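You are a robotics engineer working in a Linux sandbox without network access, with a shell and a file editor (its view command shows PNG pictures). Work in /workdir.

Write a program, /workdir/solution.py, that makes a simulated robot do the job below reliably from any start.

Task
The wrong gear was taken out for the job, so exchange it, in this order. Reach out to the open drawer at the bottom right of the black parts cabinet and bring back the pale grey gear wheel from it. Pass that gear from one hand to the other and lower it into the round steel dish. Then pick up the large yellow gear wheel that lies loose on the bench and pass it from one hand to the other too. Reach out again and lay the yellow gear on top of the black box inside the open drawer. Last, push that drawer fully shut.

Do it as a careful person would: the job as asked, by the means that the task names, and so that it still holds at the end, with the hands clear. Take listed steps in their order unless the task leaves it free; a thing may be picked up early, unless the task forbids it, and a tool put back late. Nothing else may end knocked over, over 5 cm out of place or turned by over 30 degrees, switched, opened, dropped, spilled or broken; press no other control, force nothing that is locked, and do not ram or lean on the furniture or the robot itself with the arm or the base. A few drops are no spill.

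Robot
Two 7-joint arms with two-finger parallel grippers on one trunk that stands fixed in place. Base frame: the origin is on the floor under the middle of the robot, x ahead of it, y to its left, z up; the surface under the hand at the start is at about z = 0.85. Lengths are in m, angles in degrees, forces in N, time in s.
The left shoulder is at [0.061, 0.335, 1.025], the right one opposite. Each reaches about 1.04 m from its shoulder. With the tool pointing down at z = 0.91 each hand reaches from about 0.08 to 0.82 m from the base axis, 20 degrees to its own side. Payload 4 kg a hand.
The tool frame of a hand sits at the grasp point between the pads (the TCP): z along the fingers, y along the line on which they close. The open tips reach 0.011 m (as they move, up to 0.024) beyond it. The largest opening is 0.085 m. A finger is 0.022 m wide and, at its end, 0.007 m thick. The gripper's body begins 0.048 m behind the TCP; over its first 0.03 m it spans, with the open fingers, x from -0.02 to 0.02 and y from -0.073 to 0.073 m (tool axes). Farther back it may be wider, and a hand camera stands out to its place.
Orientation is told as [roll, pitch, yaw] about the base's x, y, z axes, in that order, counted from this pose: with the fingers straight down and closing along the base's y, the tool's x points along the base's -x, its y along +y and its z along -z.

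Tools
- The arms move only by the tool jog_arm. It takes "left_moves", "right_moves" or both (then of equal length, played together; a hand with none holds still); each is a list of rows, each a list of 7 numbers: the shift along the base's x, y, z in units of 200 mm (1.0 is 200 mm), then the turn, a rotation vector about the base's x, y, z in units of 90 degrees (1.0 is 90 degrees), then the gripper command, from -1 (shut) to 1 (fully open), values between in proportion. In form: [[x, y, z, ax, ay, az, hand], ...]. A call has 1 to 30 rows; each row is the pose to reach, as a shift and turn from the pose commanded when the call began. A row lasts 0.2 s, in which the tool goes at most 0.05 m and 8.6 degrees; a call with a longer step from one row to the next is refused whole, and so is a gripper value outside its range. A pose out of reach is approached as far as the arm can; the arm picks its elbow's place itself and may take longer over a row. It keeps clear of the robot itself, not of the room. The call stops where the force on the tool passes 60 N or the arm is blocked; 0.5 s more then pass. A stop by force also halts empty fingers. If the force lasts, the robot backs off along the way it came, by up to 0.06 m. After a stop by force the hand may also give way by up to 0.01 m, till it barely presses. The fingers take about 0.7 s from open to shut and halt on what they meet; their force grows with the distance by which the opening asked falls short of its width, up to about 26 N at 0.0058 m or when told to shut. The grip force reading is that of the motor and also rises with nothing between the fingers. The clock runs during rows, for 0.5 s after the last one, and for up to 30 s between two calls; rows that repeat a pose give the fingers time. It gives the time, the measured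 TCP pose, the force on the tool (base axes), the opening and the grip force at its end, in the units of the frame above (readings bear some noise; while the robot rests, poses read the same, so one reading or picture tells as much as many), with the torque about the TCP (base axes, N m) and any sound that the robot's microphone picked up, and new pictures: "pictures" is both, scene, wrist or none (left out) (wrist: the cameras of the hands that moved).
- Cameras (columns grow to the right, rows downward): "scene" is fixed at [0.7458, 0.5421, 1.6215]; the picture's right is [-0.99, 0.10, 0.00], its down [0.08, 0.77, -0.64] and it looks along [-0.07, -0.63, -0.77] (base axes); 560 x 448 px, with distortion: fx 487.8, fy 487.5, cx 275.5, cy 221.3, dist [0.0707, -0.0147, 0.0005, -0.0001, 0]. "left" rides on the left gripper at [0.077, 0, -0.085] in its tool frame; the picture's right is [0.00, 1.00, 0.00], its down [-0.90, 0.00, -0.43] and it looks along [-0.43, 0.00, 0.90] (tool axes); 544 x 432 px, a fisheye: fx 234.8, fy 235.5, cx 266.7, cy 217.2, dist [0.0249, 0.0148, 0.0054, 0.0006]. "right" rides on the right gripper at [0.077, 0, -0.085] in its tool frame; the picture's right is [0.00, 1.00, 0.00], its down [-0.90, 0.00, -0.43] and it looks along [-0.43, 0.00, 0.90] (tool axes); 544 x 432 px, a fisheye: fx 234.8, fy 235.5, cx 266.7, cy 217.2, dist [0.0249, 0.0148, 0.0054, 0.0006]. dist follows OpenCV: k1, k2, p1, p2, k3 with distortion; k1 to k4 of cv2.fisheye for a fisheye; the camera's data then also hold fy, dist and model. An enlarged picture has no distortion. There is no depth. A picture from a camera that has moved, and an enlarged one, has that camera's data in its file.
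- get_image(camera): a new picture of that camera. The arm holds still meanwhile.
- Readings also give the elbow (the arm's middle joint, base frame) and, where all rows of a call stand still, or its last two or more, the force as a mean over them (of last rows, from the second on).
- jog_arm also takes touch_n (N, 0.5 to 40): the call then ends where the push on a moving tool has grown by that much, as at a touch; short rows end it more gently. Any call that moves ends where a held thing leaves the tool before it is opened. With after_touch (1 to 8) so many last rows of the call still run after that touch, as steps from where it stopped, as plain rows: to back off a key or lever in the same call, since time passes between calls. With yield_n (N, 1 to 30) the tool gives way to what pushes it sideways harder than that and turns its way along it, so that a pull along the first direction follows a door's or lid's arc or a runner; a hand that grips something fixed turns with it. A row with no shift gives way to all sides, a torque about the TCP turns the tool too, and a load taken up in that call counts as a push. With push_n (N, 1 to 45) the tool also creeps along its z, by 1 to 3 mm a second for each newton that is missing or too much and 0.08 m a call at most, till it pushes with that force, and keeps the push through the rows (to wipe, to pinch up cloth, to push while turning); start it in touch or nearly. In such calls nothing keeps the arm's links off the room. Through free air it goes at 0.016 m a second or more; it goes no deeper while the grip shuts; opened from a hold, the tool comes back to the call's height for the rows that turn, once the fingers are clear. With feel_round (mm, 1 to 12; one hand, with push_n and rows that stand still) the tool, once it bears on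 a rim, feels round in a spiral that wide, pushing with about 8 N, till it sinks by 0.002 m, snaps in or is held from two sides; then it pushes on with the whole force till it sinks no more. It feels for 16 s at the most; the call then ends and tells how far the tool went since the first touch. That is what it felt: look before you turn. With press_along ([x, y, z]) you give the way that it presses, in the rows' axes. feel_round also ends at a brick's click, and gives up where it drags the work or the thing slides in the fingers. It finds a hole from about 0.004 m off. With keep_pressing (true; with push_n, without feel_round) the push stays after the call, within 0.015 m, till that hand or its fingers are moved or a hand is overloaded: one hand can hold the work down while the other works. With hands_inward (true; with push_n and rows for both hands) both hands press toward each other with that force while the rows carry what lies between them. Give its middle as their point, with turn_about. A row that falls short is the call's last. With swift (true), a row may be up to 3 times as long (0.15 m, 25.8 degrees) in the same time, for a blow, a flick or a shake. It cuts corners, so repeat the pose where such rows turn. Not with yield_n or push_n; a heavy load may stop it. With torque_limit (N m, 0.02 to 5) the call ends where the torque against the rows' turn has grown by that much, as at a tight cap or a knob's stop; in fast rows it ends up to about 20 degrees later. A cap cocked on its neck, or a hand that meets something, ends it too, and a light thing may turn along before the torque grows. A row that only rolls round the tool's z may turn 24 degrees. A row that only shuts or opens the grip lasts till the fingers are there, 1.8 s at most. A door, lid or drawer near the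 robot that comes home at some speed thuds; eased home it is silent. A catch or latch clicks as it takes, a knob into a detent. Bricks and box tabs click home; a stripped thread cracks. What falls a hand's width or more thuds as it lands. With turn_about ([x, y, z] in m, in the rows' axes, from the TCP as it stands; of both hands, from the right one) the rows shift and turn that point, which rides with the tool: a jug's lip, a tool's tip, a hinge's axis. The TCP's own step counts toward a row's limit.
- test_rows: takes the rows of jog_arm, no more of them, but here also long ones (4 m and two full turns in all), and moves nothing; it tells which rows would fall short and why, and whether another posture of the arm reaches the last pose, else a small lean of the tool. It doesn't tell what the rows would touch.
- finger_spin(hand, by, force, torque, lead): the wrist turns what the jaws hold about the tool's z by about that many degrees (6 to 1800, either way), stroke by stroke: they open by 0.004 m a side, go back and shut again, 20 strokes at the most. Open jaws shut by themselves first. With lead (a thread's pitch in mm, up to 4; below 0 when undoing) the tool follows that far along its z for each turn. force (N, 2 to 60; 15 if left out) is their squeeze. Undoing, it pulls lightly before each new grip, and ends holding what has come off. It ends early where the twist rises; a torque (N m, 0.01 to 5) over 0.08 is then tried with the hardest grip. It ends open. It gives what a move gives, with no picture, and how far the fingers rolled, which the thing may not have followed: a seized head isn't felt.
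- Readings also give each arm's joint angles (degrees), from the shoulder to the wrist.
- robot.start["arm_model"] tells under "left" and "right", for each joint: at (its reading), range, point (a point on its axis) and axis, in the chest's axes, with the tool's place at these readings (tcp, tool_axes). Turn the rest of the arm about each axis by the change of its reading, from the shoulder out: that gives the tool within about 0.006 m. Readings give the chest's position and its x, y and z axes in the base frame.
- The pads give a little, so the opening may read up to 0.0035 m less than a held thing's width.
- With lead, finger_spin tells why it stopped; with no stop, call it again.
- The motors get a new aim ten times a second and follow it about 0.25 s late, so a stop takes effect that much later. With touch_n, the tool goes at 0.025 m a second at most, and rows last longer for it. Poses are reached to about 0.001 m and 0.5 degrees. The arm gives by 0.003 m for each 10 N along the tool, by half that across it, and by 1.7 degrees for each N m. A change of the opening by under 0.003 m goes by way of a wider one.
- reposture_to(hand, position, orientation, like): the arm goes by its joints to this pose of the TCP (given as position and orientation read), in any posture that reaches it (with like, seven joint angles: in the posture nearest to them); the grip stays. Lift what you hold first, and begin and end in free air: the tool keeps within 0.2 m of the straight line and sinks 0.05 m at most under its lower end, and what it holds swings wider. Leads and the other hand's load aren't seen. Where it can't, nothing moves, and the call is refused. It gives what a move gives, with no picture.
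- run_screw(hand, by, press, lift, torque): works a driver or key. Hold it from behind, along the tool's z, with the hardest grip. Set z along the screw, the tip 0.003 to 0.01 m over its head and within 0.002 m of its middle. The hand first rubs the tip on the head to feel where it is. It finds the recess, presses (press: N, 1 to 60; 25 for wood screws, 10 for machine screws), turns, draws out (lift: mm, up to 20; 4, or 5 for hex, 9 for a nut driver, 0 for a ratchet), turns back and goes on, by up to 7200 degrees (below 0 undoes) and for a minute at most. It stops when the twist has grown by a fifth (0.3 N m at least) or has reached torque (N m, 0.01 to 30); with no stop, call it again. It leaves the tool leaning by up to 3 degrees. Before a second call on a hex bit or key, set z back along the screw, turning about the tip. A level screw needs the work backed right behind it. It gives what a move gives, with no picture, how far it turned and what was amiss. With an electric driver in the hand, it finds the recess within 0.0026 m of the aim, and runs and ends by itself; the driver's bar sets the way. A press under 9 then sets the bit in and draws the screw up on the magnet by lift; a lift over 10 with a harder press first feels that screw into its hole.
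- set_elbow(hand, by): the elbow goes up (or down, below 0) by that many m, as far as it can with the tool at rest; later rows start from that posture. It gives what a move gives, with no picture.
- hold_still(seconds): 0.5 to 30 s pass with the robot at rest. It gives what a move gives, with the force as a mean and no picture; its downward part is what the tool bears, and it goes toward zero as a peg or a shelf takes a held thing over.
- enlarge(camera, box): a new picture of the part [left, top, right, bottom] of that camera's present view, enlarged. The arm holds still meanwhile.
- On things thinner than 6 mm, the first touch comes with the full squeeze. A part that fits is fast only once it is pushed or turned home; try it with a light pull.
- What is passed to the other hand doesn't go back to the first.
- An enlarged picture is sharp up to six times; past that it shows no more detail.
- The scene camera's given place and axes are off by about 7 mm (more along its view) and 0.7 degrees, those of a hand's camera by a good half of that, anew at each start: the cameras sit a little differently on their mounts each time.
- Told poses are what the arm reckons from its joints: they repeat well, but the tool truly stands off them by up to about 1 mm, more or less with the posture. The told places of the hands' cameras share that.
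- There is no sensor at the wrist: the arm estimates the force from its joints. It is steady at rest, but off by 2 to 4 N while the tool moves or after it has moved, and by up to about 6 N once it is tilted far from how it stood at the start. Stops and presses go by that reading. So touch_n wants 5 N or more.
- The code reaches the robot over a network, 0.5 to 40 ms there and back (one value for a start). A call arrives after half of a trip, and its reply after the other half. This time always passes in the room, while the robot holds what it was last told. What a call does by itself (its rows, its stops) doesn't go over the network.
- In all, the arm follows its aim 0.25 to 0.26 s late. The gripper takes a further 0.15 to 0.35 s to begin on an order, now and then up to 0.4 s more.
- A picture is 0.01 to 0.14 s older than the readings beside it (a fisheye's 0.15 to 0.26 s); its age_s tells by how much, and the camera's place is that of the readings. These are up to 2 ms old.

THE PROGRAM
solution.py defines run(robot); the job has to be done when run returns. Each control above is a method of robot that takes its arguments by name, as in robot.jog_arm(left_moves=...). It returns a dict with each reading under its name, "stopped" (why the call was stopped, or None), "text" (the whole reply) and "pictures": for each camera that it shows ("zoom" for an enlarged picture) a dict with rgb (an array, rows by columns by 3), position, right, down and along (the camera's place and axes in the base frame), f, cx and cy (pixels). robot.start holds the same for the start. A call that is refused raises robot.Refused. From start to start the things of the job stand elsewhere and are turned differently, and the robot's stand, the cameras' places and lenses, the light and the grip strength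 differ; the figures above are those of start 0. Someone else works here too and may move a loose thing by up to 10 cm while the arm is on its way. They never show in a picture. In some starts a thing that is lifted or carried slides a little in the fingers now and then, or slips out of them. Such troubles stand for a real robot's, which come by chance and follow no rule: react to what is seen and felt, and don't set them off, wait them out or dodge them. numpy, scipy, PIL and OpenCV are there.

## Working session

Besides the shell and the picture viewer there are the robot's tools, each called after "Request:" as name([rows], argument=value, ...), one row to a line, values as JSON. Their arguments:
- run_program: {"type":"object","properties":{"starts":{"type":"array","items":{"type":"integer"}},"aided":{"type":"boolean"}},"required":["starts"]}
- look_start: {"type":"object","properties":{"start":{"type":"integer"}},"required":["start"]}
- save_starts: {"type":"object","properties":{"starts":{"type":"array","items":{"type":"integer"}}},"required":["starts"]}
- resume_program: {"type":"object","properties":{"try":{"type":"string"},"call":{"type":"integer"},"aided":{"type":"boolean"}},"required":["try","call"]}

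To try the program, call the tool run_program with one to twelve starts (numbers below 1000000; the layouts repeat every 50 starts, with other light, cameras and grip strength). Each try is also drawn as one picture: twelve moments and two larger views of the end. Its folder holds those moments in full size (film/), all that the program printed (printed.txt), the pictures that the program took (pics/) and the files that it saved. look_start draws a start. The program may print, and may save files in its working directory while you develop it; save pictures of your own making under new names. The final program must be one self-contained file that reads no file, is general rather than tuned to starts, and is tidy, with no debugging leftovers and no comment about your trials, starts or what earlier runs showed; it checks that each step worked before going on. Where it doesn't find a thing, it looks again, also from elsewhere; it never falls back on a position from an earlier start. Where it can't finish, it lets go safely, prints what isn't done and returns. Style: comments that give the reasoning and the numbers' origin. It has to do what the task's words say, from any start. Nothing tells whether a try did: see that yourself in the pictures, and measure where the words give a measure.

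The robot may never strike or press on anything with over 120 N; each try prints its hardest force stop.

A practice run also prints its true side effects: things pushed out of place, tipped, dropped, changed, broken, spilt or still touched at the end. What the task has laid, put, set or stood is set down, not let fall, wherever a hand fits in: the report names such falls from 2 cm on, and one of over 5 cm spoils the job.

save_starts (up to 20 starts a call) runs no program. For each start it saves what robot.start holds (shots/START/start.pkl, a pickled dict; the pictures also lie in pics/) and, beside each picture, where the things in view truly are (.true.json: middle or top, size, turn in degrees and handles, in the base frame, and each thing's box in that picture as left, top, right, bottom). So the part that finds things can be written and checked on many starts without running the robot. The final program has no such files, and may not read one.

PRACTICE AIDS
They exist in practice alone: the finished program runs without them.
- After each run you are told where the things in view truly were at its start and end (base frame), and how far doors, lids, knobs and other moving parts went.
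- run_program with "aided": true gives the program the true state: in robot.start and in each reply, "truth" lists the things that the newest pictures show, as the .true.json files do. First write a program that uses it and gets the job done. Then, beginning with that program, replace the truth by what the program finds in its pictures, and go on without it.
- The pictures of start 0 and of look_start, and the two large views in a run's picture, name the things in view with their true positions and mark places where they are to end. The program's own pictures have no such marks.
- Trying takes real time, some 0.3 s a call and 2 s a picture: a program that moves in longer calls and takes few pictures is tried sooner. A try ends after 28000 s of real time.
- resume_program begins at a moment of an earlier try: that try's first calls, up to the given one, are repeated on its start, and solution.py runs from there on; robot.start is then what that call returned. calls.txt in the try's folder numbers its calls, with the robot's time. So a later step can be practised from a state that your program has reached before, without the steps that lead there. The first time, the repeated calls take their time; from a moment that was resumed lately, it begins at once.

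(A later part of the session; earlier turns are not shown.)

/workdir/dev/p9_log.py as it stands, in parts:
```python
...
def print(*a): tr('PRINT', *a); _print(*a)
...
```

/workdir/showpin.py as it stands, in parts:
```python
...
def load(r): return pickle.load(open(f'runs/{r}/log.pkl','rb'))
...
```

Request:
run_program(starts=[40,41,42,43,44,45,46,47,48,49])

```text
start 40: the program ran to its end; ended at 358 s after 211 calls; force stops 0; side effects: none; picture: runs/032_start40/film.png
truly, at the start (base frame, m): large gear wheel middle [0.923, 0.019, 0.903], turned -90.0 degrees; parts dish middle [0.382, 0.266, 0.867], turned -88.0 degrees; large gear wheel middle [0.708, -0.182, 0.855], turned 123.0 degrees; project box middle [0.927, 0.021, 0.886], turned -90.0 degrees; bottom-row far-right drawer middle [0.953, 0.021, 0.889], slid to 0.115 (shut 0.0, open 0.118)
truly, at the end (base frame, m): large gear wheel middle [0.383, 0.266, 0.859], turned 166.0 degrees; parts dish middle [0.382, 0.266, 0.867], turned -88.0 degrees; large gear wheel middle [1.04, 0.02, 0.903], turned -155.0 degrees; project box middle [1.042, 0.022, 0.886], turned -90.0 degrees; bottom-row far-right drawer middle [1.069, 0.021, 0.889], slid to 0.0 (shut 0.0, open 0.118); sweep button middle [0.637, 0.558, 0.883], slid to -0.0 (shut 0.0, open 0.003); servo tester switch middle [0.637, 0.594, 0.882], turned to -12.0 degrees (shut -12.0, open 12.0); servo angle dial middle [0.641, 0.638, 0.889], turned to -0.0 degrees (shut -90.0, open 90.0)
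truly, parts that move: bottom-row far-right drawer slides from 0 (shut) to 118 (open) mm: 115 at the start, -0 to 115 on the way, 0 at the end; sweep button slides from 0 (shut) to 3 (open) mm: -0 at the start, -0 to -0 on the way, -0 at the end; servo tester switch turns from -12 (shut) to 12 (open) degrees: -12 at the start, -12 to -12 on the way, -12 at the end; servo angle dial turns from -90 (shut) to 90 (open) degrees: -0 at the start, -0 to -0 on the way, -0 at the end; servo horn turns from -92 (shut) to 92 (open) degrees: -0 at the start, -0 to -0 on the way, -0 at the end; fourth-lowest-row fifth-from-left drawer slides from 0 (shut) to 118 (open) mm: 0 at the start, 0 to 0 on the way, 0 at the end; third-lowest-row centre-right drawer slides from 0 (shut) to 118 (open) mm: 0 at the start, 0 to 0 on the way, 0 at the end; fourth-lowest-row fourth-from-left drawer slides from 0 (shut) to 118 (open) mm: 0 at the start, 0 to 0 on the way, 0 at the end
Looking again: the yellow gear isn't where it was seen.
The gears are exchanged and the drawer is shut.

start 41: the program ran to its end; ended at 325 s after 189 calls; force stops 0; side effects: none; picture: runs/032_start41/film.png
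truly, at the start (base frame, m): large gear wheel middle [0.873, -0.131, 0.903], turned -90.0 degrees; parts dish middle [0.346, 0.182, 0.867], turned 14.0 degrees; large gear wheel middle [0.588, -0.269, 0.855], turned 66.0 degrees; project box middle [0.877, -0.129, 0.886], turned -90.0 degrees; bottom-row far-right drawer middle [0.903, -0.129, 0.889], slid to 0.115 (shut 0.0, open 0.118)
truly, at the end (base frame, m): large gear wheel middle [0.348, 0.183, 0.859], turned -10.0 degrees; parts dish middle [0.346, 0.183, 0.867], turned 14.0 degrees; large gear wheel middle [0.994, -0.129, 0.903], turned -11.0 degrees; project box middle [0.991, -0.129, 0.886], turned -90.0 degrees; bottom-row far-right drawer middle [1.018, -0.129, 0.889], slid to -0.0 (shut 0.0, open 0.118); servo angle dial middle [0.591, 0.488, 0.889], turned to -0.0 degrees (shut -90.0, open 90.0); servo tester switch middle [0.587, 0.444, 0.882], turned to -12.0 degrees (shut -12.0, open 12.0); sweep button middle [0.587, 0.408, 0.883], slid to -0.0 (shut 0.0, open 0.003); practice board middle [0.62, 0.59, 0.858], turned -86.0 degrees; flux brush middle [0.588, 0.725, 0.866], turned -32.0 degrees; servo tester middle [0.615, 0.45, 0.884], turned -90.0 degrees; servo horn middle [0.649, 0.478, 0.921], turned to -0.0 degrees (shut -92.0, open 92.0); alcohol dispenser dish middle [0.6, 0.8, 0.95], slid to -0.0 (shut 0.0, open 0.007); battery pack middle [0.641, 0.412, 0.896], turned -90.0 degrees
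truly, parts that move: bottom-row far-right drawer slides from 0 (shut) to 118 (open) mm: 115 at the start, -0 to 115 on the way, -0 at the end; sweep button slides from 0 (shut) to 3 (open) mm: -0 at the start, -0 to -0 on the way, -0 at the end; servo tester switch turns from -12 (shut) to 12 (open) degrees: -12 at the start, -12 to -12 on the way, -12 at the end; servo angle dial turns from -90 (shut) to 90 (open) degrees: -0 at the start, -0 to -0 on the way, -0 at the end; servo horn turns from -92 (shut) to 92 (open) degrees: -0 at the start, -0 to -0 on the way, -0 at the end; alcohol dispenser dish slides from 0 (shut) to 7 (open) mm: -0 at the start, -0 to -0 on the way, -0 at the end; fourth-lowest-row far-right drawer slides from 0 (shut) to 118 (open) mm: 0 at the start, 0 to 0 on the way, 0 at the end; fifth-lowest-row far-right drawer slides from 0 (shut) to 118 (open) mm: 4 at the start, 4 to 4 on the way, 4 at the end
The gears are exchanged and the drawer is shut.

start 42: the program ran to its end; ended at 341 s after 200 calls; force stops 0; side effects: none; picture: runs/032_start42/film.png
truly, at the start (base frame, m): large gear wheel middle [0.823, -0.081, 0.903], turned -90.0 degrees; parts dish middle [0.646, 0.163, 0.867], turned -128.0 degrees; large gear wheel middle [0.595, -0.316, 0.855], turned 146.0 degrees; project box middle [0.827, -0.079, 0.886], turned -90.0 degrees; bottom-row far-right drawer middle [0.853, -0.079, 0.889], slid to 0.115 (shut 0.0, open 0.118)
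truly, at the end (base frame, m): large gear wheel middle [0.647, 0.163, 0.859], turned -169.0 degrees; parts dish middle [0.646, 0.163, 0.867], turned -128.0 degrees; large gear wheel middle [0.945, -0.079, 0.903], turned -124.0 degrees; project box middle [0.941, -0.079, 0.886], turned -90.0 degrees; bottom-row far-right drawer middle [0.969, -0.079, 0.889], slid to 0.0 (shut 0.0, open 0.118); servo angle dial middle [0.541, 0.538, 0.889], turned to -0.0 degrees (shut -90.0, open 90.0); servo tester switch middle [0.537, 0.494, 0.882], turned to -12.0 degrees (shut -12.0, open 12.0); sweep button middle [0.537, 0.458, 0.883], slid to -0.0 (shut 0.0, open 0.003); servo tester middle [0.565, 0.5, 0.884], turned -90.0 degrees; servo horn middle [0.599, 0.528, 0.921], turned to -0.0 degrees (shut -92.0, open 92.0); practice board middle [0.57, 0.64, 0.858], turned -86.0 degrees; battery pack middle [0.591, 0.462, 0.896], turned -90.0 degrees; flux brush middle [0.538, 0.775, 0.866], turned -32.0 degrees; alcohol dispenser dish middle [0.55, 0.85, 0.95], slid to -0.0 (shut 0.0, open 0.007); three-way terminal block middle [0.628, 0.665, 0.857], turned -62.0 degrees
truly, parts that move: bottom-row far-right drawer slides from 0 (shut) to 118 (open) mm: 115 at the start, -0 to 115.7 on the way, 0 at the end; sweep button slides from 0 (shut) to 3 (open) mm: -0 at the start, -0 to -0 on the way, -0 at the end; servo tester switch turns from -12 (shut) to 12 (open) degrees: -12 at the start, -12 to -12 on the way, -12 at the end; servo angle dial turns from -90 (shut) to 90 (open) degrees: -0 at the start, -0 to -0 on the way, -0 at the end; servo horn turns from -92 (shut) to 92 (open) degrees: -0 at the start, -0 to -0 on the way, -0 at the end; alcohol dispenser dish slides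 from 0 (shut) to 7 (open) mm: -0 at the start, -0 to -0 on the way, -0 at the end; fourth-lowest-row far-right drawer slides from 0 (shut) to 118 (open) mm: 0 at the start, 0 to 0 on the way, 0 at the end; third-lowest-row far-right drawer slides from 0 (shut) to 118 (open) mm: 0 at the start, 0 to 0 on the way, 0 at the end
Looking again: the yellow gear isn't where it was seen.
The gears are exchanged and the drawer is shut.

start 43: the program ran to its end; ended at 333 s after 194 calls; force stops 0; side effects: none; picture: runs/032_start43/film.png
truly, at the start (base frame, m): large gear wheel middle [0.773, 0.069, 0.903], turned -90.0 degrees; parts dish middle [0.483, 0.22, 0.867], turned -147.0 degrees; large gear wheel middle [0.485, -0.156, 0.855], turned -121.0 degrees; project box middle [0.777, 0.071, 0.886], turned -90.0 degrees; bottom-row far-right drawer middle [0.803, 0.071, 0.889], slid to 0.115 (shut 0.0, open 0.118)
truly, at the end (base frame, m): large gear wheel middle [0.483, 0.22, 0.859], turned 180.0 degrees; parts dish middle [0.483, 0.22, 0.867], turned -147.0 degrees; large gear wheel middle [0.897, 0.072, 0.903], turned -32.0 degrees; project box middle [0.891, 0.071, 0.886], turned -90.0 degrees; bottom-row far-right drawer middle [0.919, 0.071, 0.889], slid to 0.0 (shut 0.0, open 0.118); sweep button middle [0.487, 0.608, 0.883], slid to -0.0 (shut 0.0, open 0.003); servo tester switch middle [0.487, 0.644, 0.882], turned to -12.0 degrees (shut -12.0, open 12.0); servo angle dial middle [0.491, 0.688, 0.889], turned to -0.0 degrees (shut -90.0, open 90.0); battery pack middle [0.541, 0.612, 0.896], turned -90.0 degrees; servo tester middle [0.515, 0.65, 0.884], turned -90.0 degrees; servo horn middle [0.549, 0.678,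 0.921], turned to -0.0 degrees (shut -92.0, open 92.0); practice board middle [0.52, 0.79, 0.858], turned -86.0 degrees
truly, parts that move: bottom-row far-right drawer slides from 0 (shut) to 118 (open) mm: 115 at the start, 0 to 115.1 on the way, 0 at the end; sweep button slides from 0 (shut) to 3 (open) mm: -0 at the start, -0 to -0 on the way, -0 at the end; fifth-lowest-row fifth-from-left drawer slides from 0 (shut) to 118 (open) mm: 0 at the start, 0 to 0 on the way, 0 at the end; fourth-lowest-row fifth-from-left drawer slides from 0 (shut) to 118 (open) mm: 0 at the start, 0 to 0 on the way, 0 at the end; fifth-lowest-row sixth-from-left drawer slides from 0 (shut) to 118 (open) mm: 0 at the start, 0 to 0 on the way, 0 at the end; fourth-lowest-row sixth-from-left drawer slides from 0 (shut) to 118 (open) mm: 0 at the start, 0 to 0 on the way, 0 at the end; servos drawer slides from 0 (shut) to 118 (open) mm: 0 at the start, 0 to 0 on the way, 0 at the end; bolts drawer slides from 0 (shut) to 118 (open) mm: 0 at the start, 0 to 0 on the way, 0 at the end
The gears are exchanged and the drawer is shut.

start 44: the program ran to its end; ended at 368 s after 214 calls; force stops 0; side effects: none; picture: runs/032_start44/film.png
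truly, at the start (base frame, m): large gear wheel middle [0.773, 0.069, 0.903], turned -90.0 degrees; parts dish middle [0.58, 0.408, 0.867], turned -111.0 degrees; large gear wheel middle [0.463, -0.193, 0.855], turned 22.0 degrees; project box middle [0.777, 0.071, 0.886], turned -90.0 degrees; bottom-row far-right drawer middle [0.803, 0.071, 0.889], slid to 0.115 (shut 0.0, open 0.118)
truly, at the end (base frame, m): large gear wheel middle [0.582, 0.407, 0.859], turned -177.0 degrees; parts dish middle [0.58, 0.408, 0.867], turned -111.0 degrees; large gear wheel middle [0.898, 0.071, 0.903], turned 101.0 degrees; project box middle [0.892, 0.071, 0.886], turned -90.0 degrees; bottom-row far-right drawer middle [0.919, 0.071, 0.889], slid to 0.0 (shut 0.0, open 0.118); sweep button middle [0.487, 0.608, 0.883], slid to -0.0 (shut 0.0, open 0.003); servo tester switch middle [0.487, 0.644, 0.882], turned to -12.0 degrees (shut -12.0, open 12.0); servo angle dial middle [0.491, 0.688, 0.889], turned to -0.0 degrees (shut -90.0, open 90.0); battery pack middle [0.541, 0.612, 0.896], turned -90.0 degrees; servo tester middle [0.515, 0.65, 0.884], turned -90.0 degrees; servo horn middle [0.549, 0.678, 0.921], turned to -0.0 degrees (shut -92.0, open 92.0); practice board middle [0.52, 0.79, 0.858], turned -86.0 degrees
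truly, parts that move: bottom-row far-right drawer slides from 0 (shut) to 118 (open) mm: 115 at the start, -0 to 115 on the way, 0 at the end; sweep button slides from 0 (shut) to 3 (open) mm: -0 at the start, -0 to -0 on the way, -0 at the end; fifth-lowest-row fifth-from-left drawer slides from 0 (shut) to 118 (open) mm: 0 at the start, 0 to 0 on the way, 0 at the end; fourth-lowest-row fifth-from-left drawer slides from 0 (shut) to 118 (open) mm: 0 at the start, 0 to 0 on the way, 0 at the end; fifth-lowest-row sixth-from-left drawer slides from 0 (shut) to 118 (open) mm: 0 at the start, 0 to 0 on the way, 0 at the end; fourth-lowest-row sixth-from-left drawer slides from 0 (shut) to 118 (open) mm: 0 at the start, 0 to 0 on the way, 0 at the end; servos drawer slides from 0 (shut) to 118 (open) mm: 0 at the start, 0 to 0 on the way, 0 at the end; bolts drawer slides from 0 (shut) to 118 (open) mm: 0 at the start, 0 to 0 on the way, 0 at the end
Looking again: the grey gear slipped from the right hand.
The gears are exchanged and the drawer is shut.

start 45: the program ran to its end; ended at 326 s after 194 calls; force stops 0; side effects: none; picture: runs/032_start45/film.png
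truly, at the start (base frame, m): large gear wheel middle [0.923, -0.081, 0.903], turned -90.0 degrees; parts dish middle [0.45, 0.349, 0.867], turned 155.0 degrees; large gear wheel middle [0.713, -0.303, 0.855], turned -58.0 degrees; project box middle [0.927, -0.079, 0.886], turned -90.0 degrees; bottom-row far-right drawer middle [0.953, -0.079, 0.889], slid to 0.115 (shut 0.0, open 0.118)
truly, at the end (base frame, m): large gear wheel middle [0.451, 0.349, 0.859], turned -170.0 degrees; parts dish middle [0.45, 0.349, 0.867], turned 155.0 degrees; large gear wheel middle [1.044, -0.08, 0.903], turned -113.0 degrees; project box middle [1.042, -0.08, 0.886], turned -90.0 degrees; bottom-row far-right drawer middle [1.069, -0.079, 0.889], slid to 0.0 (shut 0.0, open 0.118); servo angle dial middle [0.641, 0.538, 0.889], turned to -0.0 degrees (shut -90.0, open 90.0); servo tester switch middle [0.637, 0.494, 0.882], turned to -12.0 degrees (shut -12.0, open 12.0); sweep button middle [0.637, 0.458, 0.883], slid to -0.0 (shut 0.0, open 0.003)
truly, parts that move: bottom-row far-right drawer slides from 0 (shut) to 118 (open) mm: 115 at the start, -0 to 115 on the way, 0 at the end; sweep button slides from 0 (shut) to 3 (open) mm: -0 at the start, -0 to -0 on the way, -0 at the end; servo tester switch turns from -12 (shut) to 12 (open) degrees: -12 at the start, -12 to -12 on the way, -12 at the end; servo angle dial turns from -90 (shut) to 90 (open) degrees: -0 at the start, -0 to -0 on the way, -0 at the end; servo horn turns from -92 (shut) to 92 (open) degrees: -0 at the start, -0 to -0 on the way, -0 at the end; fourth-lowest-row far-right drawer slides from 0 (shut) to 118 (open) mm: 0 at the start, 0 to 0 on the way, 0 at the end; fifth-lowest-row far-right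 drawer slides from 0 (shut) to 118 (open) mm: 4 at the start, 4 to 4 on the way, 4 at the end; third-lowest-row far-right drawer slides from 0 (shut) to 118 (open) mm: 0 at the start, 0 to 0 on the way, 0 at the end
The gears are exchanged and the drawer is shut.

start 46: the program ran to its end; ended at 573 s after 382 calls; force stops 0; side effects: gear grey on the floor; picture: runs/032_start46/film.png
truly, at the start (base frame, m): large gear wheel middle [0.773, -0.031, 0.903], turned -90.0 degrees; parts dish middle [0.331, 0.391, 0.867], turned -81.0 degrees; large gear wheel middle [0.557, -0.293, 0.855], turned -65.0 degrees; project box middle [0.777, -0.029, 0.886], turned -90.0 degrees; bottom-row far-right drawer middle [0.803, -0.029, 0.889], slid to 0.115 (shut 0.0, open 0.118); sweep button middle [0.487, 0.508, 0.883], slid to -0.0 (shut 0.0, open 0.003); battery pack middle [0.541, 0.512, 0.896], turned -90.0 degrees; servo tester switch middle [0.487, 0.544, 0.882], turned to -12.0 degrees (shut -12.0, open 12.0)
truly, at the end (base frame, m): parts dish middle [0.331, 0.391, 0.867], turned -81.0 degrees; large gear wheel middle [0.557, -0.293, 0.855], turned -65.0 degrees; project box middle [0.777, -0.029, 0.886], turned -90.0 degrees; bottom-row far-right drawer middle [0.804, -0.029, 0.889], slid to 0.1148 (shut 0.0, open 0.118); servo tester switch middle [0.487, 0.544, 0.882], turned to -12.0 degrees (shut -12.0, open 12.0); servo angle dial middle [0.491, 0.588, 0.889], turned to -0.0 degrees (shut -90.0, open 90.0); sweep button middle [0.487, 0.508, 0.883], slid to -0.0 (shut 0.0, open 0.003); servo tester middle [0.515, 0.55, 0.884], turned -90.0 degrees; servo horn middle [0.549, 0.578, 0.921], turned to -0.0 degrees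 (shut -92.0, open 92.0); battery pack middle [0.541, 0.512, 0.896], turned -90.0 degrees; practice board middle [0.52, 0.69, 0.858], turned -86.0 degrees; jumper wire middle [0.479, 0.751, 0.852], turned -55.0 degrees; flux brush middle [0.488, 0.825, 0.866], turned -32.0 degrees; jumper wire middle [0.52, 0.779, 0.852], turned -15.0 degrees; three-way terminal block middle [0.578, 0.715, 0.857], turned -62.0 degrees; alcohol dispenser dish middle [0.5, 0.9, 0.95], slid to -0.0 (shut 0.0, open 0.007)
truly, parts that move: bottom-row far-right drawer slides from 0 (shut) to 118 (open) mm: 115 at the start, 114.8 to 115 on the way, 114.8 at the end; sweep button slides from 0 (shut) to 3 (open) mm: -0 at the start, -0 to -0 on the way, -0 at the end; servo tester switch turns from -12 (shut) to 12 (open) degrees: -12 at the start, -12 to -12 on the way, -12 at the end; servo horn turns from -92 (shut) to 92 (open) degrees: -0 at the start, -0 to -0 on the way, -0 at the end; servo angle dial turns from -90 (shut) to 90 (open) degrees: -0 at the start, -0 to -0 on the way, -0 at the end; fifth-lowest-row far-right drawer slides from 0 (shut) to 118 (open) mm: 4 at the start, 4 to 4 on the way, 4 at the end; fourth-lowest-row far-right drawer slides from 0 (shut) to 118 (open) mm: 0 at the start, 0 to 0 on the way, 0 at the end; fifth-lowest-row fourth-from-left drawer slides from 0 (shut) to 118 (open) mm: 0 at the start, 0 to 0 on the way, 0 at the end
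Looking again: the grey gear slipped from the left hand.
Stopped: the grey gear is nowhere to be seen. Not done: grey gear into the dish; yellow gear on to the box; drawer shut.

start 47: the program ran to its end; ended at 351 s after 218 calls; force stops 0; side effects: none; picture: runs/032_start47/film.png
truly, at the start (base frame, m): large gear wheel middle [0.873, 0.069, 0.903], turned -90.0 degrees; parts dish middle [0.5, 0.093, 0.867], turned -26.0 degrees; large gear wheel middle [0.643, -0.063, 0.855], turned 177.0 degrees; project box middle [0.877, 0.071, 0.886], turned -90.0 degrees; bottom-row far-right drawer middle [0.903, 0.071, 0.889], slid to 0.115 (shut 0.0, open 0.118)
truly, at the end (base frame, m): large gear wheel middle [0.502, 0.092, 0.859], turned 180.0 degrees; parts dish middle [0.5, 0.093, 0.867], turned -26.0 degrees; large gear wheel middle [0.992, 0.073, 0.903], turned -94.0 degrees; project box middle [0.992, 0.071, 0.886], turned -90.0 degrees; bottom-row far-right drawer middle [1.019, 0.071, 0.889], slid to -0.0 (shut 0.0, open 0.118); sweep button middle [0.587, 0.608, 0.883], slid to -0.0 (shut 0.0, open 0.003); servo tester switch middle [0.587, 0.644, 0.882], turned to -12.0 degrees (shut -12.0, open 12.0); servo angle dial middle [0.591, 0.688, 0.889], turned to -0.0 degrees (shut -90.0, open 90.0); servo tester middle [0.615, 0.65, 0.884], turned -90.0 degrees; battery pack middle [0.641, 0.612, 0.896], turned -90.0 degrees; servo horn middle [0.649, 0.678, 0.921], turned to -0.0 degrees (shut -92.0, open 92.0)
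truly, parts that move: bottom-row far-right drawer slides from 0 (shut) to 118 (open) mm: 115 at the start, -0 to 115 on the way, -0 at the end; sweep button slides from 0 (shut) to 3 (open) mm: -0 at the start, -0 to -0 on the way, -0 at the end; servo tester switch turns from -12 (shut) to 12 (open) degrees: -12 at the start, -12 to -12 on the way, -12 at the end; servo angle dial turns from -90 (shut) to 90 (open) degrees: -0 at the start, -0 to -0 on the way, -0 at the end; servo horn turns from -92 (shut) to 92 (open) degrees: -0 at the start, -0 to -0 on the way, -0 at the end; fifth-lowest-row far-right drawer slides from 0 (shut) to 118 (open) mm: 4 at the start, 4 to 4 on the way, 4 at the end; fourth-lowest-row far-right drawer slides from 0 (shut) to 118 (open) mm: 0 at the start, 0 to 0 on the way, 0 at the end; motors drawer slides from 0 (shut) to 118 (open) mm: 0 at the start, 0 to 0 on the way, 0 at the end
The gears are exchanged and the drawer is shut.

start 48: the program ran to its end; ended at 341 s after 213 calls; force stops 0; side effects: none; picture: runs/032_start48/film.png
truly, at the start (base frame, m): large gear wheel middle [0.823, 0.119, 0.903], turned -90.0 degrees; parts dish middle [0.471, 0.17, 0.867], turned 13.0 degrees; large gear wheel middle [0.591, -0.134, 0.855], turned -95.0 degrees; project box middle [0.827, 0.121, 0.886], turned -90.0 degrees; bottom-row far-right drawer middle [0.853, 0.121, 0.889], slid to 0.115 (shut 0.0, open 0.118)
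truly, at the end (base frame, m): large gear wheel middle [0.472, 0.17, 0.859], turned 180.0 degrees; parts dish middle [0.471, 0.17, 0.867], turned 13.0 degrees; large gear wheel middle [0.948, 0.122, 0.903], turned -13.0 degrees; project box middle [0.941, 0.122, 0.886], turned -90.0 degrees; bottom-row far-right drawer middle [0.968, 0.121, 0.889], slid to -0.0 (shut 0.0, open 0.118); sweep button middle [0.537, 0.658, 0.883], slid to -0.0 (shut 0.0, open 0.003); servo tester switch middle [0.537, 0.694, 0.882], turned to -12.0 degrees (shut -12.0, open 12.0); servo angle dial middle [0.541, 0.738, 0.889], turned to -0.0 degrees (shut -90.0, open 90.0); battery pack middle [0.591, 0.662, 0.896], turned -90.0 degrees; servo tester middle [0.565, 0.7, 0.884], turned -90.0 degrees; servo horn middle [0.599, 0.728, 0.921], turned to -0.0 degrees (shut -92.0, open 92.0)
truly, parts that move: bottom-row far-right drawer slides from 0 (shut) to 118 (open) mm: 115 at the start, -0 to 115 on the way, -0 at the end; sweep button slides from 0 (shut) to 3 (open) mm: -0 at the start, -0 to -0 on the way, -0 at the end; servo tester switch turns from -12 (shut) to 12 (open) degrees: -12 at the start, -12 to -12 on the way, -12 at the end; servo angle dial turns from -90 (shut) to 90 (open) degrees: -0 at the start, -0 to -0 on the way, -0 at the end; servo horn turns from -92 (shut) to 92 (open) degrees: -0 at the start, -0 to -0 on the way, -0 at the end; fifth-lowest-row far-right drawer slides from 0 (shut) to 118 (open) mm: 4 at the start, 4 to 4 on the way, 4 at the end; fourth-lowest-row far-right drawer slides from 0 (shut) to 118 (open) mm: 0 at the start, 0 to 0 on the way, 0 at the end; motors drawer slides from 0 (shut) to 118 (open) mm: 0 at the start, 0 to 0 on the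 way, 0 at the end
The gears are exchanged and the drawer is shut.

start 49: the program ran to its end; ended at 327 s after 185 calls; force stops 0; side effects: none; picture: runs/032_start49/film.png
truly, at the start (base frame, m): large gear wheel middle [0.773, 0.069, 0.903], turned -90.0 degrees; parts dish middle [0.247, 0.22, 0.867], turned -152.0 degrees; large gear wheel middle [0.481, -0.188, 0.855], turned 151.0 degrees; project box middle [0.777, 0.071, 0.886], turned -90.0 degrees; bottom-row far-right drawer middle [0.803, 0.071, 0.889], slid to 0.115 (shut 0.0, open 0.118)
truly, at the end (base frame, m): large gear wheel middle [0.247, 0.22, 0.859], turned 180.0 degrees; parts dish middle [0.247, 0.22, 0.867], turned -152.0 degrees; large gear wheel middle [0.898, 0.073, 0.903], turned -121.0 degrees; project box middle [0.891, 0.071, 0.886], turned -90.0 degrees; bottom-row far-right drawer middle [0.919, 0.071, 0.889], slid to 0.0 (shut 0.0, open 0.118); sweep button middle [0.487, 0.608, 0.883], slid to -0.0 (shut 0.0, open 0.003); servo tester switch middle [0.487, 0.644, 0.882], turned to -12.0 degrees (shut -12.0, open 12.0); servo angle dial middle [0.491, 0.688, 0.889], turned to -0.0 degrees (shut -90.0, open 90.0); battery pack middle [0.541, 0.612, 0.896], turned -90.0 degrees; servo tester middle [0.515, 0.65, 0.884], turned -90.0 degrees; servo horn middle [0.549, 0.678, 0.921], turned to -0.0 degrees (shut -92.0, open 92.0); practice board middle [0.52, 0.79, 0.858], turned -86.0 degrees
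truly, parts that move: bottom-row far-right drawer slides from 0 (shut) to 118 (open) mm: 115 at the start, -0 to 115 on the way, 0 at the end; sweep button slides from 0 (shut) to 3 (open) mm: -0 at the start, -0 to -0 on the way, -0 at the end; fifth-lowest-row fifth-from-left drawer slides from 0 (shut) to 118 (open) mm: 0 at the start, 0 to 0 on the way, 0 at the end; fourth-lowest-row fifth-from-left drawer slides from 0 (shut) to 118 (open) mm: 0 at the start, 0 to 0 on the way, 0 at the end; fifth-lowest-row sixth-from-left drawer slides from 0 (shut) to 118 (open) mm: 0 at the start, 0 to 0 on the way, 0 at the end; fourth-lowest-row sixth-from-left drawer slides from 0 (shut) to 118 (open) mm: 0 at the start, 0 to 0 on the way, 0 at the end; servos drawer slides from 0 (shut) to 118 (open) mm: 0 at the start, 0 to 0 on the way, 0 at the end; bolts drawer slides from 0 (shut) to 118 (open) mm: 0 at the start, 0 to 0 on the way, 0 at the end
The gears are exchanged and the drawer is shut.
```

View /workdir/runs/032_start46/film.png

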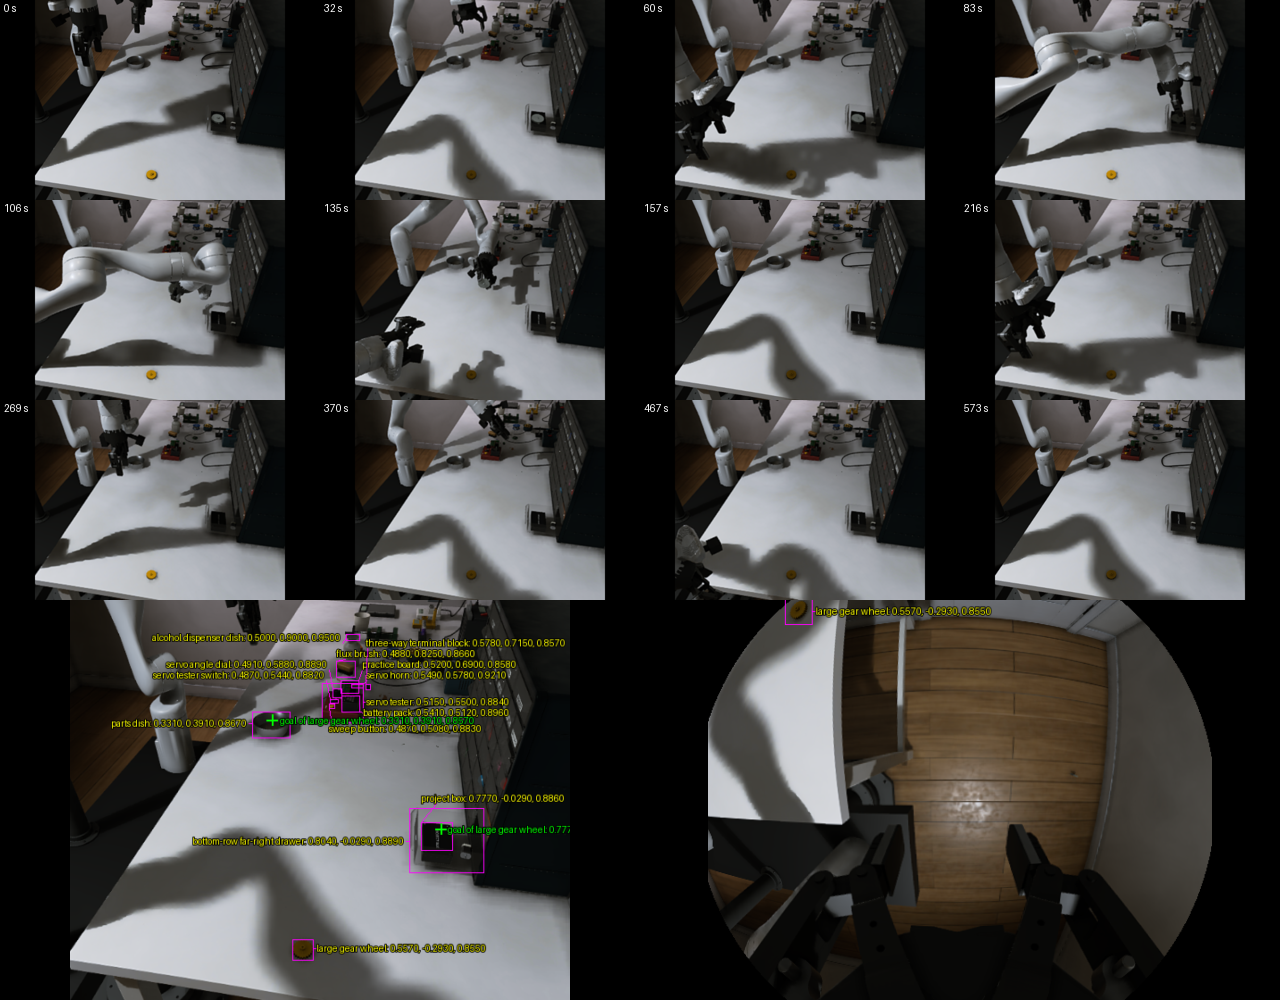

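View /workdir/runs/032_start44/film.png

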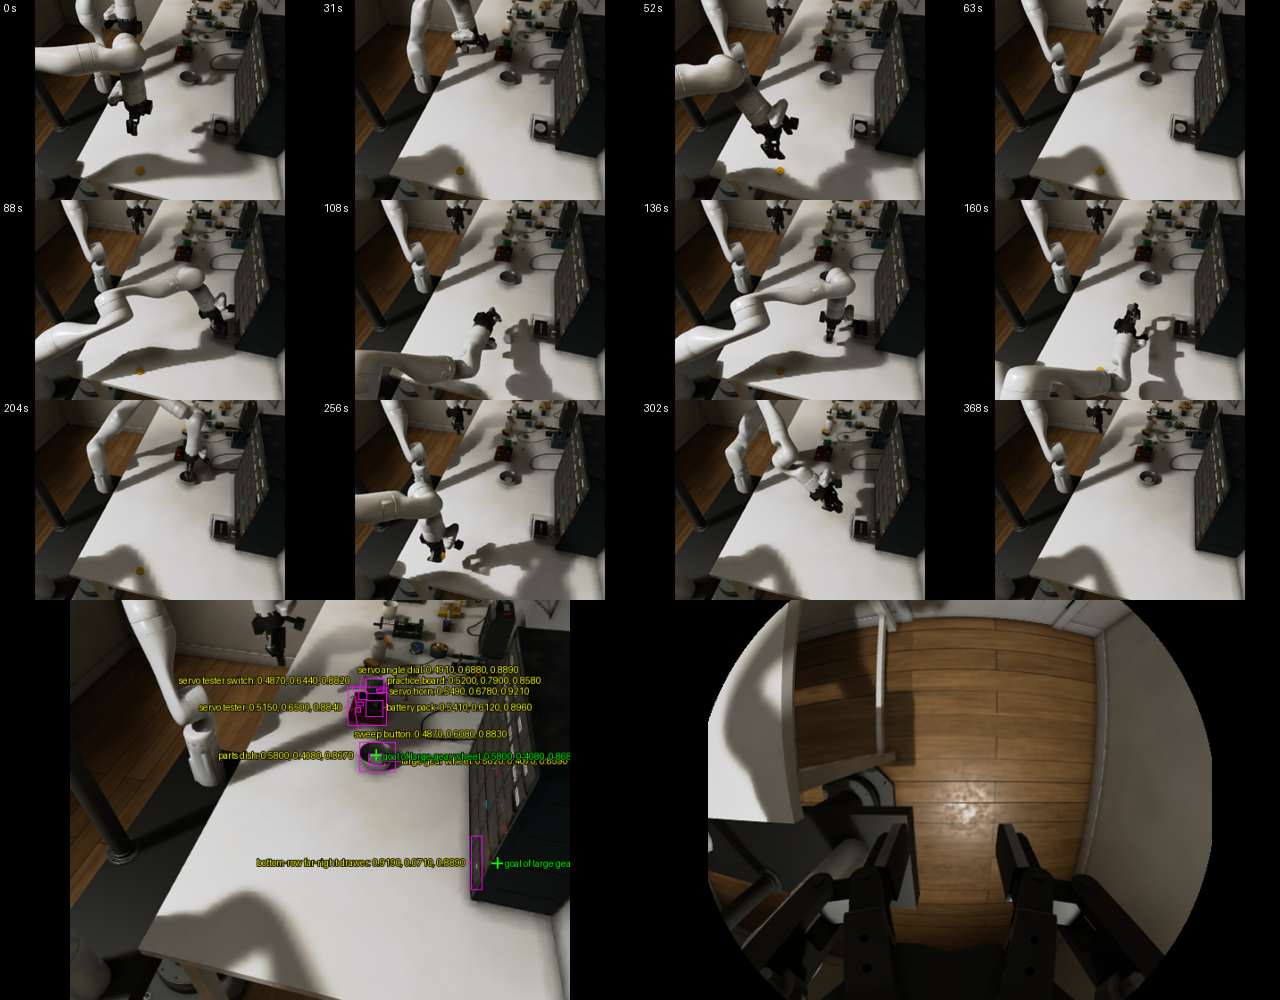

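```bash
cd /workdir; ls runs/032_start46 runs/032_start46/film; ls runs/032_start46/pics | head -60; sed -n 1,110p runs/032_start46/calls.txt | cut -c1-220
```

```text
runs/032_start46:
calls.txt
film
film.png
pics
printed.txt
solution.py

runs/032_start46/film:
00_0s.png
01_32s.png
02_60s.png
03_83s.png
04_106s.png
05_135s.png
06_157s.png
07_216s.png
08_269s.png
09_370s.png
10_467s.png
11_573s.png
000_left.json
000_left.png
000_right.json
000_right.png
000_scene.json
000_scene.png
008_zoom.json
008_zoom.png
017_zoom.json
017_zoom.png
025_right.json
025_right.png
027_zoom.json
027_zoom.png
029_zoom.json
029_zoom.png
033_zoom.json
033_zoom.png
034_scene.json
034_scene.png
035_scene.json
035_scene.png
036_zoom.json
036_zoom.png
037_scene.json
037_scene.png
038_zoom.json
038_zoom.png
047_zoom.json
047_zoom.png
049_zoom.json
049_zoom.png
053_zoom.json
053_zoom.png
065_zoom.json
065_zoom.png
080_zoom.json
080_zoom.png
092_zoom.json
092_zoom.png
100_scene.json
100_scene.png
101_zoom.json
101_zoom.png
102_zoom.json
102_zoom.png
103_zoom.json
103_zoom.png
104_zoom.json
104_zoom.png
105_zoom.json
105_zoom.png
106_zoom.json
106_zoom.png
107_zoom.json
107_zoom.png
108_zoom.json
108_zoom.png
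109_zoom.json
109_zoom.png
1 2.3 s jog_arm
2 3.6 s jog_arm
3 11.5 s reposture_to
4 17.1 s reposture_to
5 18.1 s hold_still
6 18.1 s enlarge
7 21.9 s reposture_to
8 25.4 s reposture_to
9 32.0 s reposture_to
10 37.8 s reposture_to
11 38.8 s hold_still
12 38.8 s enlarge
13 42.6 s reposture_to
14 46.1 s reposture_to
15 49.7 s reposture_to
16 53.0 s reposture_to
17 54.0 s hold_still
18 54.1 s get_image
19 55.4 s hold_still
20 55.4 s enlarge
21 56.7 s hold_still
22 56.7 s enlarge
23 60.2 s reposture_to
24 63.8 s reposture_to
25 63.8 s enlarge
26 64.2 s get_image
27 64.2 s get_image
28 64.4 s enlarge
29 64.6 s get_image
30 64.8 s enlarge
31 67.6 s jog_arm
32 70.6 s reposture_to
33 73.5 s reposture_to
34 76.2 s reposture_to
35 78.6 s reposture_to
36 79.6 s hold_still
37 79.7 s enlarge
38 80.9 s hold_still
39 80.9 s enlarge
40 82.7 s jog_arm
41 83.7 s hold_still
42 83.8 s enlarge
43 85.1 s jog_arm
44 86.5 s jog_arm
45 87.9 s jog_arm
46 89.4 s jog_arm
47 90.1 s jog_arm
48 91.8 s jog_arm
49 92.9 s jog_arm
50 95.0 s jog_arm
51 96.0 s hold_still
52 96.1 s enlarge
53 100.3 s jog_arm
54 102.7 s reposture_to
55 105.6 s reposture_to
56 107.8 s reposture_to
57 110.3 s reposture_to
58 113.5 s reposture_to
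59 116.0 s reposture_to
60 119.0 s reposture_to
61 119.9 s jog_arm
62 120.9 s hold_still
63 121.0 s enlarge
64 124.1 s jog_arm
65 125.9 s jog_arm
66 127.7 s jog_arm
67 128.8 s jog_arm
68 130.4 s jog_arm
69 132.4 s reposture_to
70 134.5 s reposture_to
71 138.0 s reposture_to
72 139.1 s hold_still
73 139.1 s enlarge
74 144.5 s reposture_to
75 145.8 s jog_arm
76 148.5 s reposture_to
77 150.7 s reposture_to
78 153.6 s reposture_to
79 153.6 s get_image
80 153.9 s enlarge
81 154.1 s enlarge
82 154.3 s enlarge
83 154.6 s enlarge
84 154.9 s enlarge
85 155.2 s enlarge
86 155.5 s enlarge
87 155.8 s enlarge
88 156.1 s enlarge
89 156.4 s enlarge
90 156.6 s enlarge
91 156.9 s enlarge
92 157.2 s get_image
93 157.4 s enlarge
94 165.8 s enlarge
95 174.1 s enlarge
96 182.0 s enlarge
97 189.4 s enlarge
98 197.1 s enlarge
99 204.7 s enlarge
100 216.3 s reposture_to
101 219.7 s reposture_to
102 220.7 s hold_still
103 220.8 s get_image
104 222.0 s hold_still
105 222.0 s enlarge
106 223.3 s hold_still
107 223.3 s enlarge
108 224.5 s hold_still
109 224.6 s enlarge
110 225.8 s hold_still
```

```bash
cd /workdir && cat tr.sh; cat dev/p9_log.py; ls dev; ls runs | tail -30; python3 - <<'E'
import json
for n in ('092_zoom','100_scene'):
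    print(n, json.load(open(f'runs/032_start46/pics/{n}.json')))
E
```

```text
#!/bin/bash
# compact trace
grep -v "search\|  jog.*touch_n.: 12} True\|fingers.*(0\.0[4-9]" runs/$1/trace.txt | sed 's/np\.//g; s/float64//; s/ gear//' | cut -c1-${2:-130}


# ---- development logging only
import pickle, traceback, os
LOG, TRACE = [], []
class Spy:
    def __init__(self, robot): self._r = robot; self.truth = robot.start.get('truth'); self.clock=0; self.n=0
    def __getattr__(self, k):
        v = getattr(self._r, k)
        if k in ('start', 'Refused'): return v
        def call(**kw):
            try: r = v(**kw)
            except self._r.Refused as e: tr('REFUSED', k, str(e)[:300]); raise
            self.n+=1; self.clock=r.get('clock',self.clock)
            if r.get('truth'): self.truth = r['truth']
            if r.get('stopped'): tr('stopped', k, str(r['stopped'])[:90])
            if r.get('sound'): tr('sound', r['sound'])
            return r
        return call
def tr(*a):
    TRACE.append(f"{SPY.clock:6.1f} #{SPY.n} " + ' '.join(str(x) for x in a))
def true_of(shape):
    key = {'steel dish': ('dish', .104), 'black box': ('project', .092), 'grey gear': ('gear wheel', .048), 'yellow gear': ('gear wheel', .034)}[shape.name]
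    c = [t for t in SPY.truth or [] if key[0] in t['name'] and 'size' in t and abs(max(t['size']) - key[1]) < .005]
    return c[0] if c else None
def mm(x): return np.round(np.array(x) * 1000, 1).tolist()
_pin = pinpoint
def pinpoint(view, shape, planes, spread, tilting=False):
    s, p = _pin(view, shape, planes, spread, tilting)
    if p is None: tr('  pin- rejected', shape.name); return s, p
    hub = view.support(placed(p, shape.marks), 1.).mean() if len(shape.marks) else 0
    LOG.append(dict(free=np.packbits(view.free), rgb=view.rgb, focal=view.focal, centre=view.centre, pose=view.pose, shape=shape.name, planes=planes, spread=spread, tilting=tilting, support=s, found=p, truth=true_of(shape), clock=SPY.clock))
    t = true_of(shape)
    tr(f'  pin{len(LOG)-1}', shape.name, f'{s:.2f} hub {hub:.2f} z {p[2,3]:.4f}', t and (t['centre'], t['tilt']))
    return s, p
def wrap(cls, name, after=None):
    f = getattr(cls, name)
    def g(self, *a, **k):
        if after is None: tr(name, *[getattr(x, 'name', '') for x in a])
        r = f(self, *a, **k)
        if after: after(self, a, r)
        return r
    setattr(cls, name, g)
def a_ins(c, a, r):
    t = true_of(a[0])
    tr(' inspect', c.name, r and (r.place.round(4).tolist(), round(np.degrees(np.arctan2(r.top[1,0], r.top[0,0])), 1) if a[0] is BOX else r.hub_up, round(slant(r.top[:3,2]))), 'err', r and t and mm(r.place[:2] - t['centre'][:2]))
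_mh = Camera.measure_hold
def measure_hold(c):
    h = c.arm.hold; _mh(c); r = c.arm.hold; d = np.linalg.inv(h) @ r; t = true_of(SHAPE_OF[c.arm.holding])
    tr(' grip', c.name, 'UNSEEN' if h is r else 'moved', mm(d[:3, 3]), np.degrees(np.arcsin(d[:2, 2])).round(1).tolist(), 'w', c.arm.width, 'err', t and mm((c.arm.pose @ r)[:3, 3] - t['centre']))
Camera.measure_hold = measure_hold
def a_home(j, a, r):
    r = r[0]
    if r: tr(' stance', a[0].name, f'cost {r.cost:.0f} lean {r.lean} head {np.degrees(np.arctan2(r.pose[0,1], -r.pose[1,1])):.0f} stretch {a[0].stretch(r.pose):.3f}')
wrap(Camera, 'inspect', a_ins); wrap(Camera, 'calibrate', lambda c, a, r: tr(' calibrate', r, mm(c.lens[:3, 3])))
wrap(Job, 'home_in', a_home)
_print = print
def print(*a): tr('PRINT', *a); _print(*a)
wrap(Arm, 'grip', lambda s, a, r: tr(' fingers', s.name, a, s.width, 'lag', mm(s.pose[:3, 3] - s.aim[:3, 3]), s.pose[:3, 3].round(4).tolist()))
for n in ('find', 'drag_clear', 'pick', 'hand_over', 'lay_down', 'free_hands', 'put_aside', 'shut_drawer'): wrap(Job, n)
wrap(Camera, 'search')
_jog = Arm.jog
def jog(self, goal, step=.035, **k):
    r = _jog(self, goal, step, **k)
    if k or self.opening == 0 and not self.holding and self.width < .003: tr('  jog', self.name, k, r, 'miss', mm(self.pose[:3, 3] - goal[:3, 3]), self.readings[self.name + '_contact_force'])
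    return r
Arm.jog = jog
_run = run
def run(robot):
    global SPY
    SPY = Spy(robot)
    try: _run(SPY)
    except Exception: tr(traceback.format_exc()); raise
    finally:
        pickle.dump(LOG, open('log.pkl', 'wb')); open('trace.txt', 'w').write('\n'.join(TRACE) + '\n')
aided1.py
f_drop.py
f_exp.py
f_old.py
f_rim.py
f_turn.py
p1_base.py
p2_vision.py
p2b_shapes.py
p2c_camera.py
p3_data.py
p3_exp.py
p3_plan.py
p4_task.py
p9_log.py
025_start35
025_start36
025_start37
025_start38
025_start39
026_start30
026_start81
026_start82
026_start86
026_start87
026_start89
027_start30
027_start35
028_start30
029_start30
030_start30
031_start30
031_start82
031_start83
031_start86
032_start40
032_start41
032_start42
032_start43
032_start44
032_start45
032_start46
032_start47
032_start48
032_start49
092_zoom {'position': [0.4782, 0.1197, 0.974], 'right': [0.6145, 0.1701, -0.7703], 'down': [0.6622, 0.4194, 0.6209], 'along': [0.4287, -0.8917, 0.1451], 'f': 662.3, 'cx': 286.7, 'cy': 112.2, 'age_s': 0.221}
100_scene {'position': [0.6532, -0.7217, 1.5283], 'right': [0.9844, 0.1758, 0.0], 'down': [0.1123, -0.629, -0.7692], 'along': [-0.1352, 0.7572, -0.639], 'f': 520.3, 'cx': 275.5, 'cy': 221.3, 'fy': 520.0, 'dist': [0.0707, -0.0147, 0.0005, -0.0001, 0], 'model': 'radial', 'age_s': 0.103}
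```

View /workdir/runs/032_start46/pics/100_scene.png

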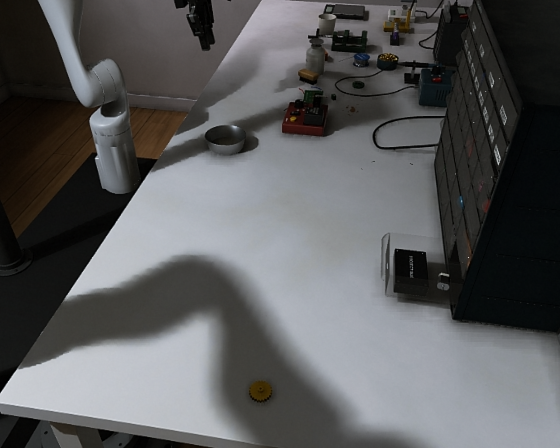

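View /workdir/runs/032_start46/pics/092_zoom.png

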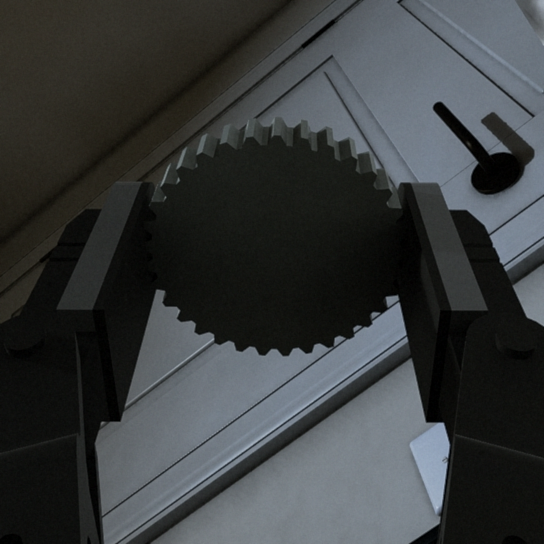

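```bash
cd /workdir && grep -l "slipped" runs/*/printed.txt | while read f; do d=$(dirname $f); if grep -q "f_drop\|DROP\|forced" $d/solution.py; then k=hook; else k=; fi; echo "$d $k $(grep -c slipped $f) $(ls $d | grep -c trace) $(grep slipped $f | head -2 | sed 's/Looking again: the//; s/gear slipped from the//' | tr '\n' ' ') | $(tail -1 $f | cut -c1-40)"; done
```

```text
runs/012_start8  3 1 the grey  left hand; fetching it again the yellow  left hand; fetching it again  | The gears are exchanged and the drawer i
runs/014_start5  1 1  grey  right hand.  | The gears are exchanged and the drawer i
runs/014_start8  2 1  grey  left hand.  yellow  right hand.  | The gears are exchanged and the drawer i
runs/015_start13 hook 1 1  yellow  right hand.  | The gears are exchanged and the drawer i
runs/018_start59  1 1  yellow  left hand.  | The gears are exchanged and the drawer i
runs/018_start68  1 1  grey  right hand.  | Stopped: the grey gear is nowhere to be 
runs/019_start56  1 1  yellow  left hand.  | The gears are exchanged and the drawer i
runs/019_start68  2 1  grey  right hand.  yellow  right hand.  | The gears are exchanged and the drawer i
runs/021_start62  1 1  grey  left hand.  | The gears are exchanged and the drawer i
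runs/022_start56  2 1  yellow  right hand.  yellow  right hand.  | The gears are exchanged and the drawer i
runs/022_start77  1 1  grey  left hand.  | The gears are exchanged and the drawer i
runs/023_start51  1 1  yellow  right hand.  | The gears are exchanged and the drawer i
runs/023_start52  2 1  yellow  right hand.  yellow  left hand.  | The gears are exchanged and the drawer i
runs/023_start54  1 1  grey  right hand.  | Stopped: the yellow gear keeps getting a
runs/023_start67  1 1  yellow  left hand.  | The gears are exchanged and the drawer i
runs/025_start30  1 0  grey  right hand.  | Stopped: the right hand can't reach the 
runs/025_start31  3 0  grey  left hand.  yellow  left hand.  | The gears are exchanged and the drawer i
runs/025_start36  1 0  grey  left hand.  | The gears are exchanged and the drawer i
runs/025_start37  1 0  yellow  left hand.  | The gears are exchanged and the drawer i
runs/025_start39  1 0  yellow  right hand.  | The gears are exchanged and the drawer i
runs/026_start87 hook 1 1  yellow  left hand.  | The gears are exchanged and the drawer i
runs/027_start30  1 1  yellow  left hand.  | The gears are exchanged and the drawer i
runs/027_start35  1 1  yellow  right hand.  | The gears are exchanged and the drawer i
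runs/030_start30  2 1  grey  left hand.  grey  right hand.  | The gears are exchanged and the drawer i
runs/031_start30 hook 2 1  yellow  right hand.  yellow  left hand.  | The gears are exchanged and the drawer i
runs/032_start44  1 0  grey  right hand.  | The gears are exchanged and the drawer i
runs/032_start46  1 0  grey  left hand.  | Stopped: the grey gear is nowhere to be 
```

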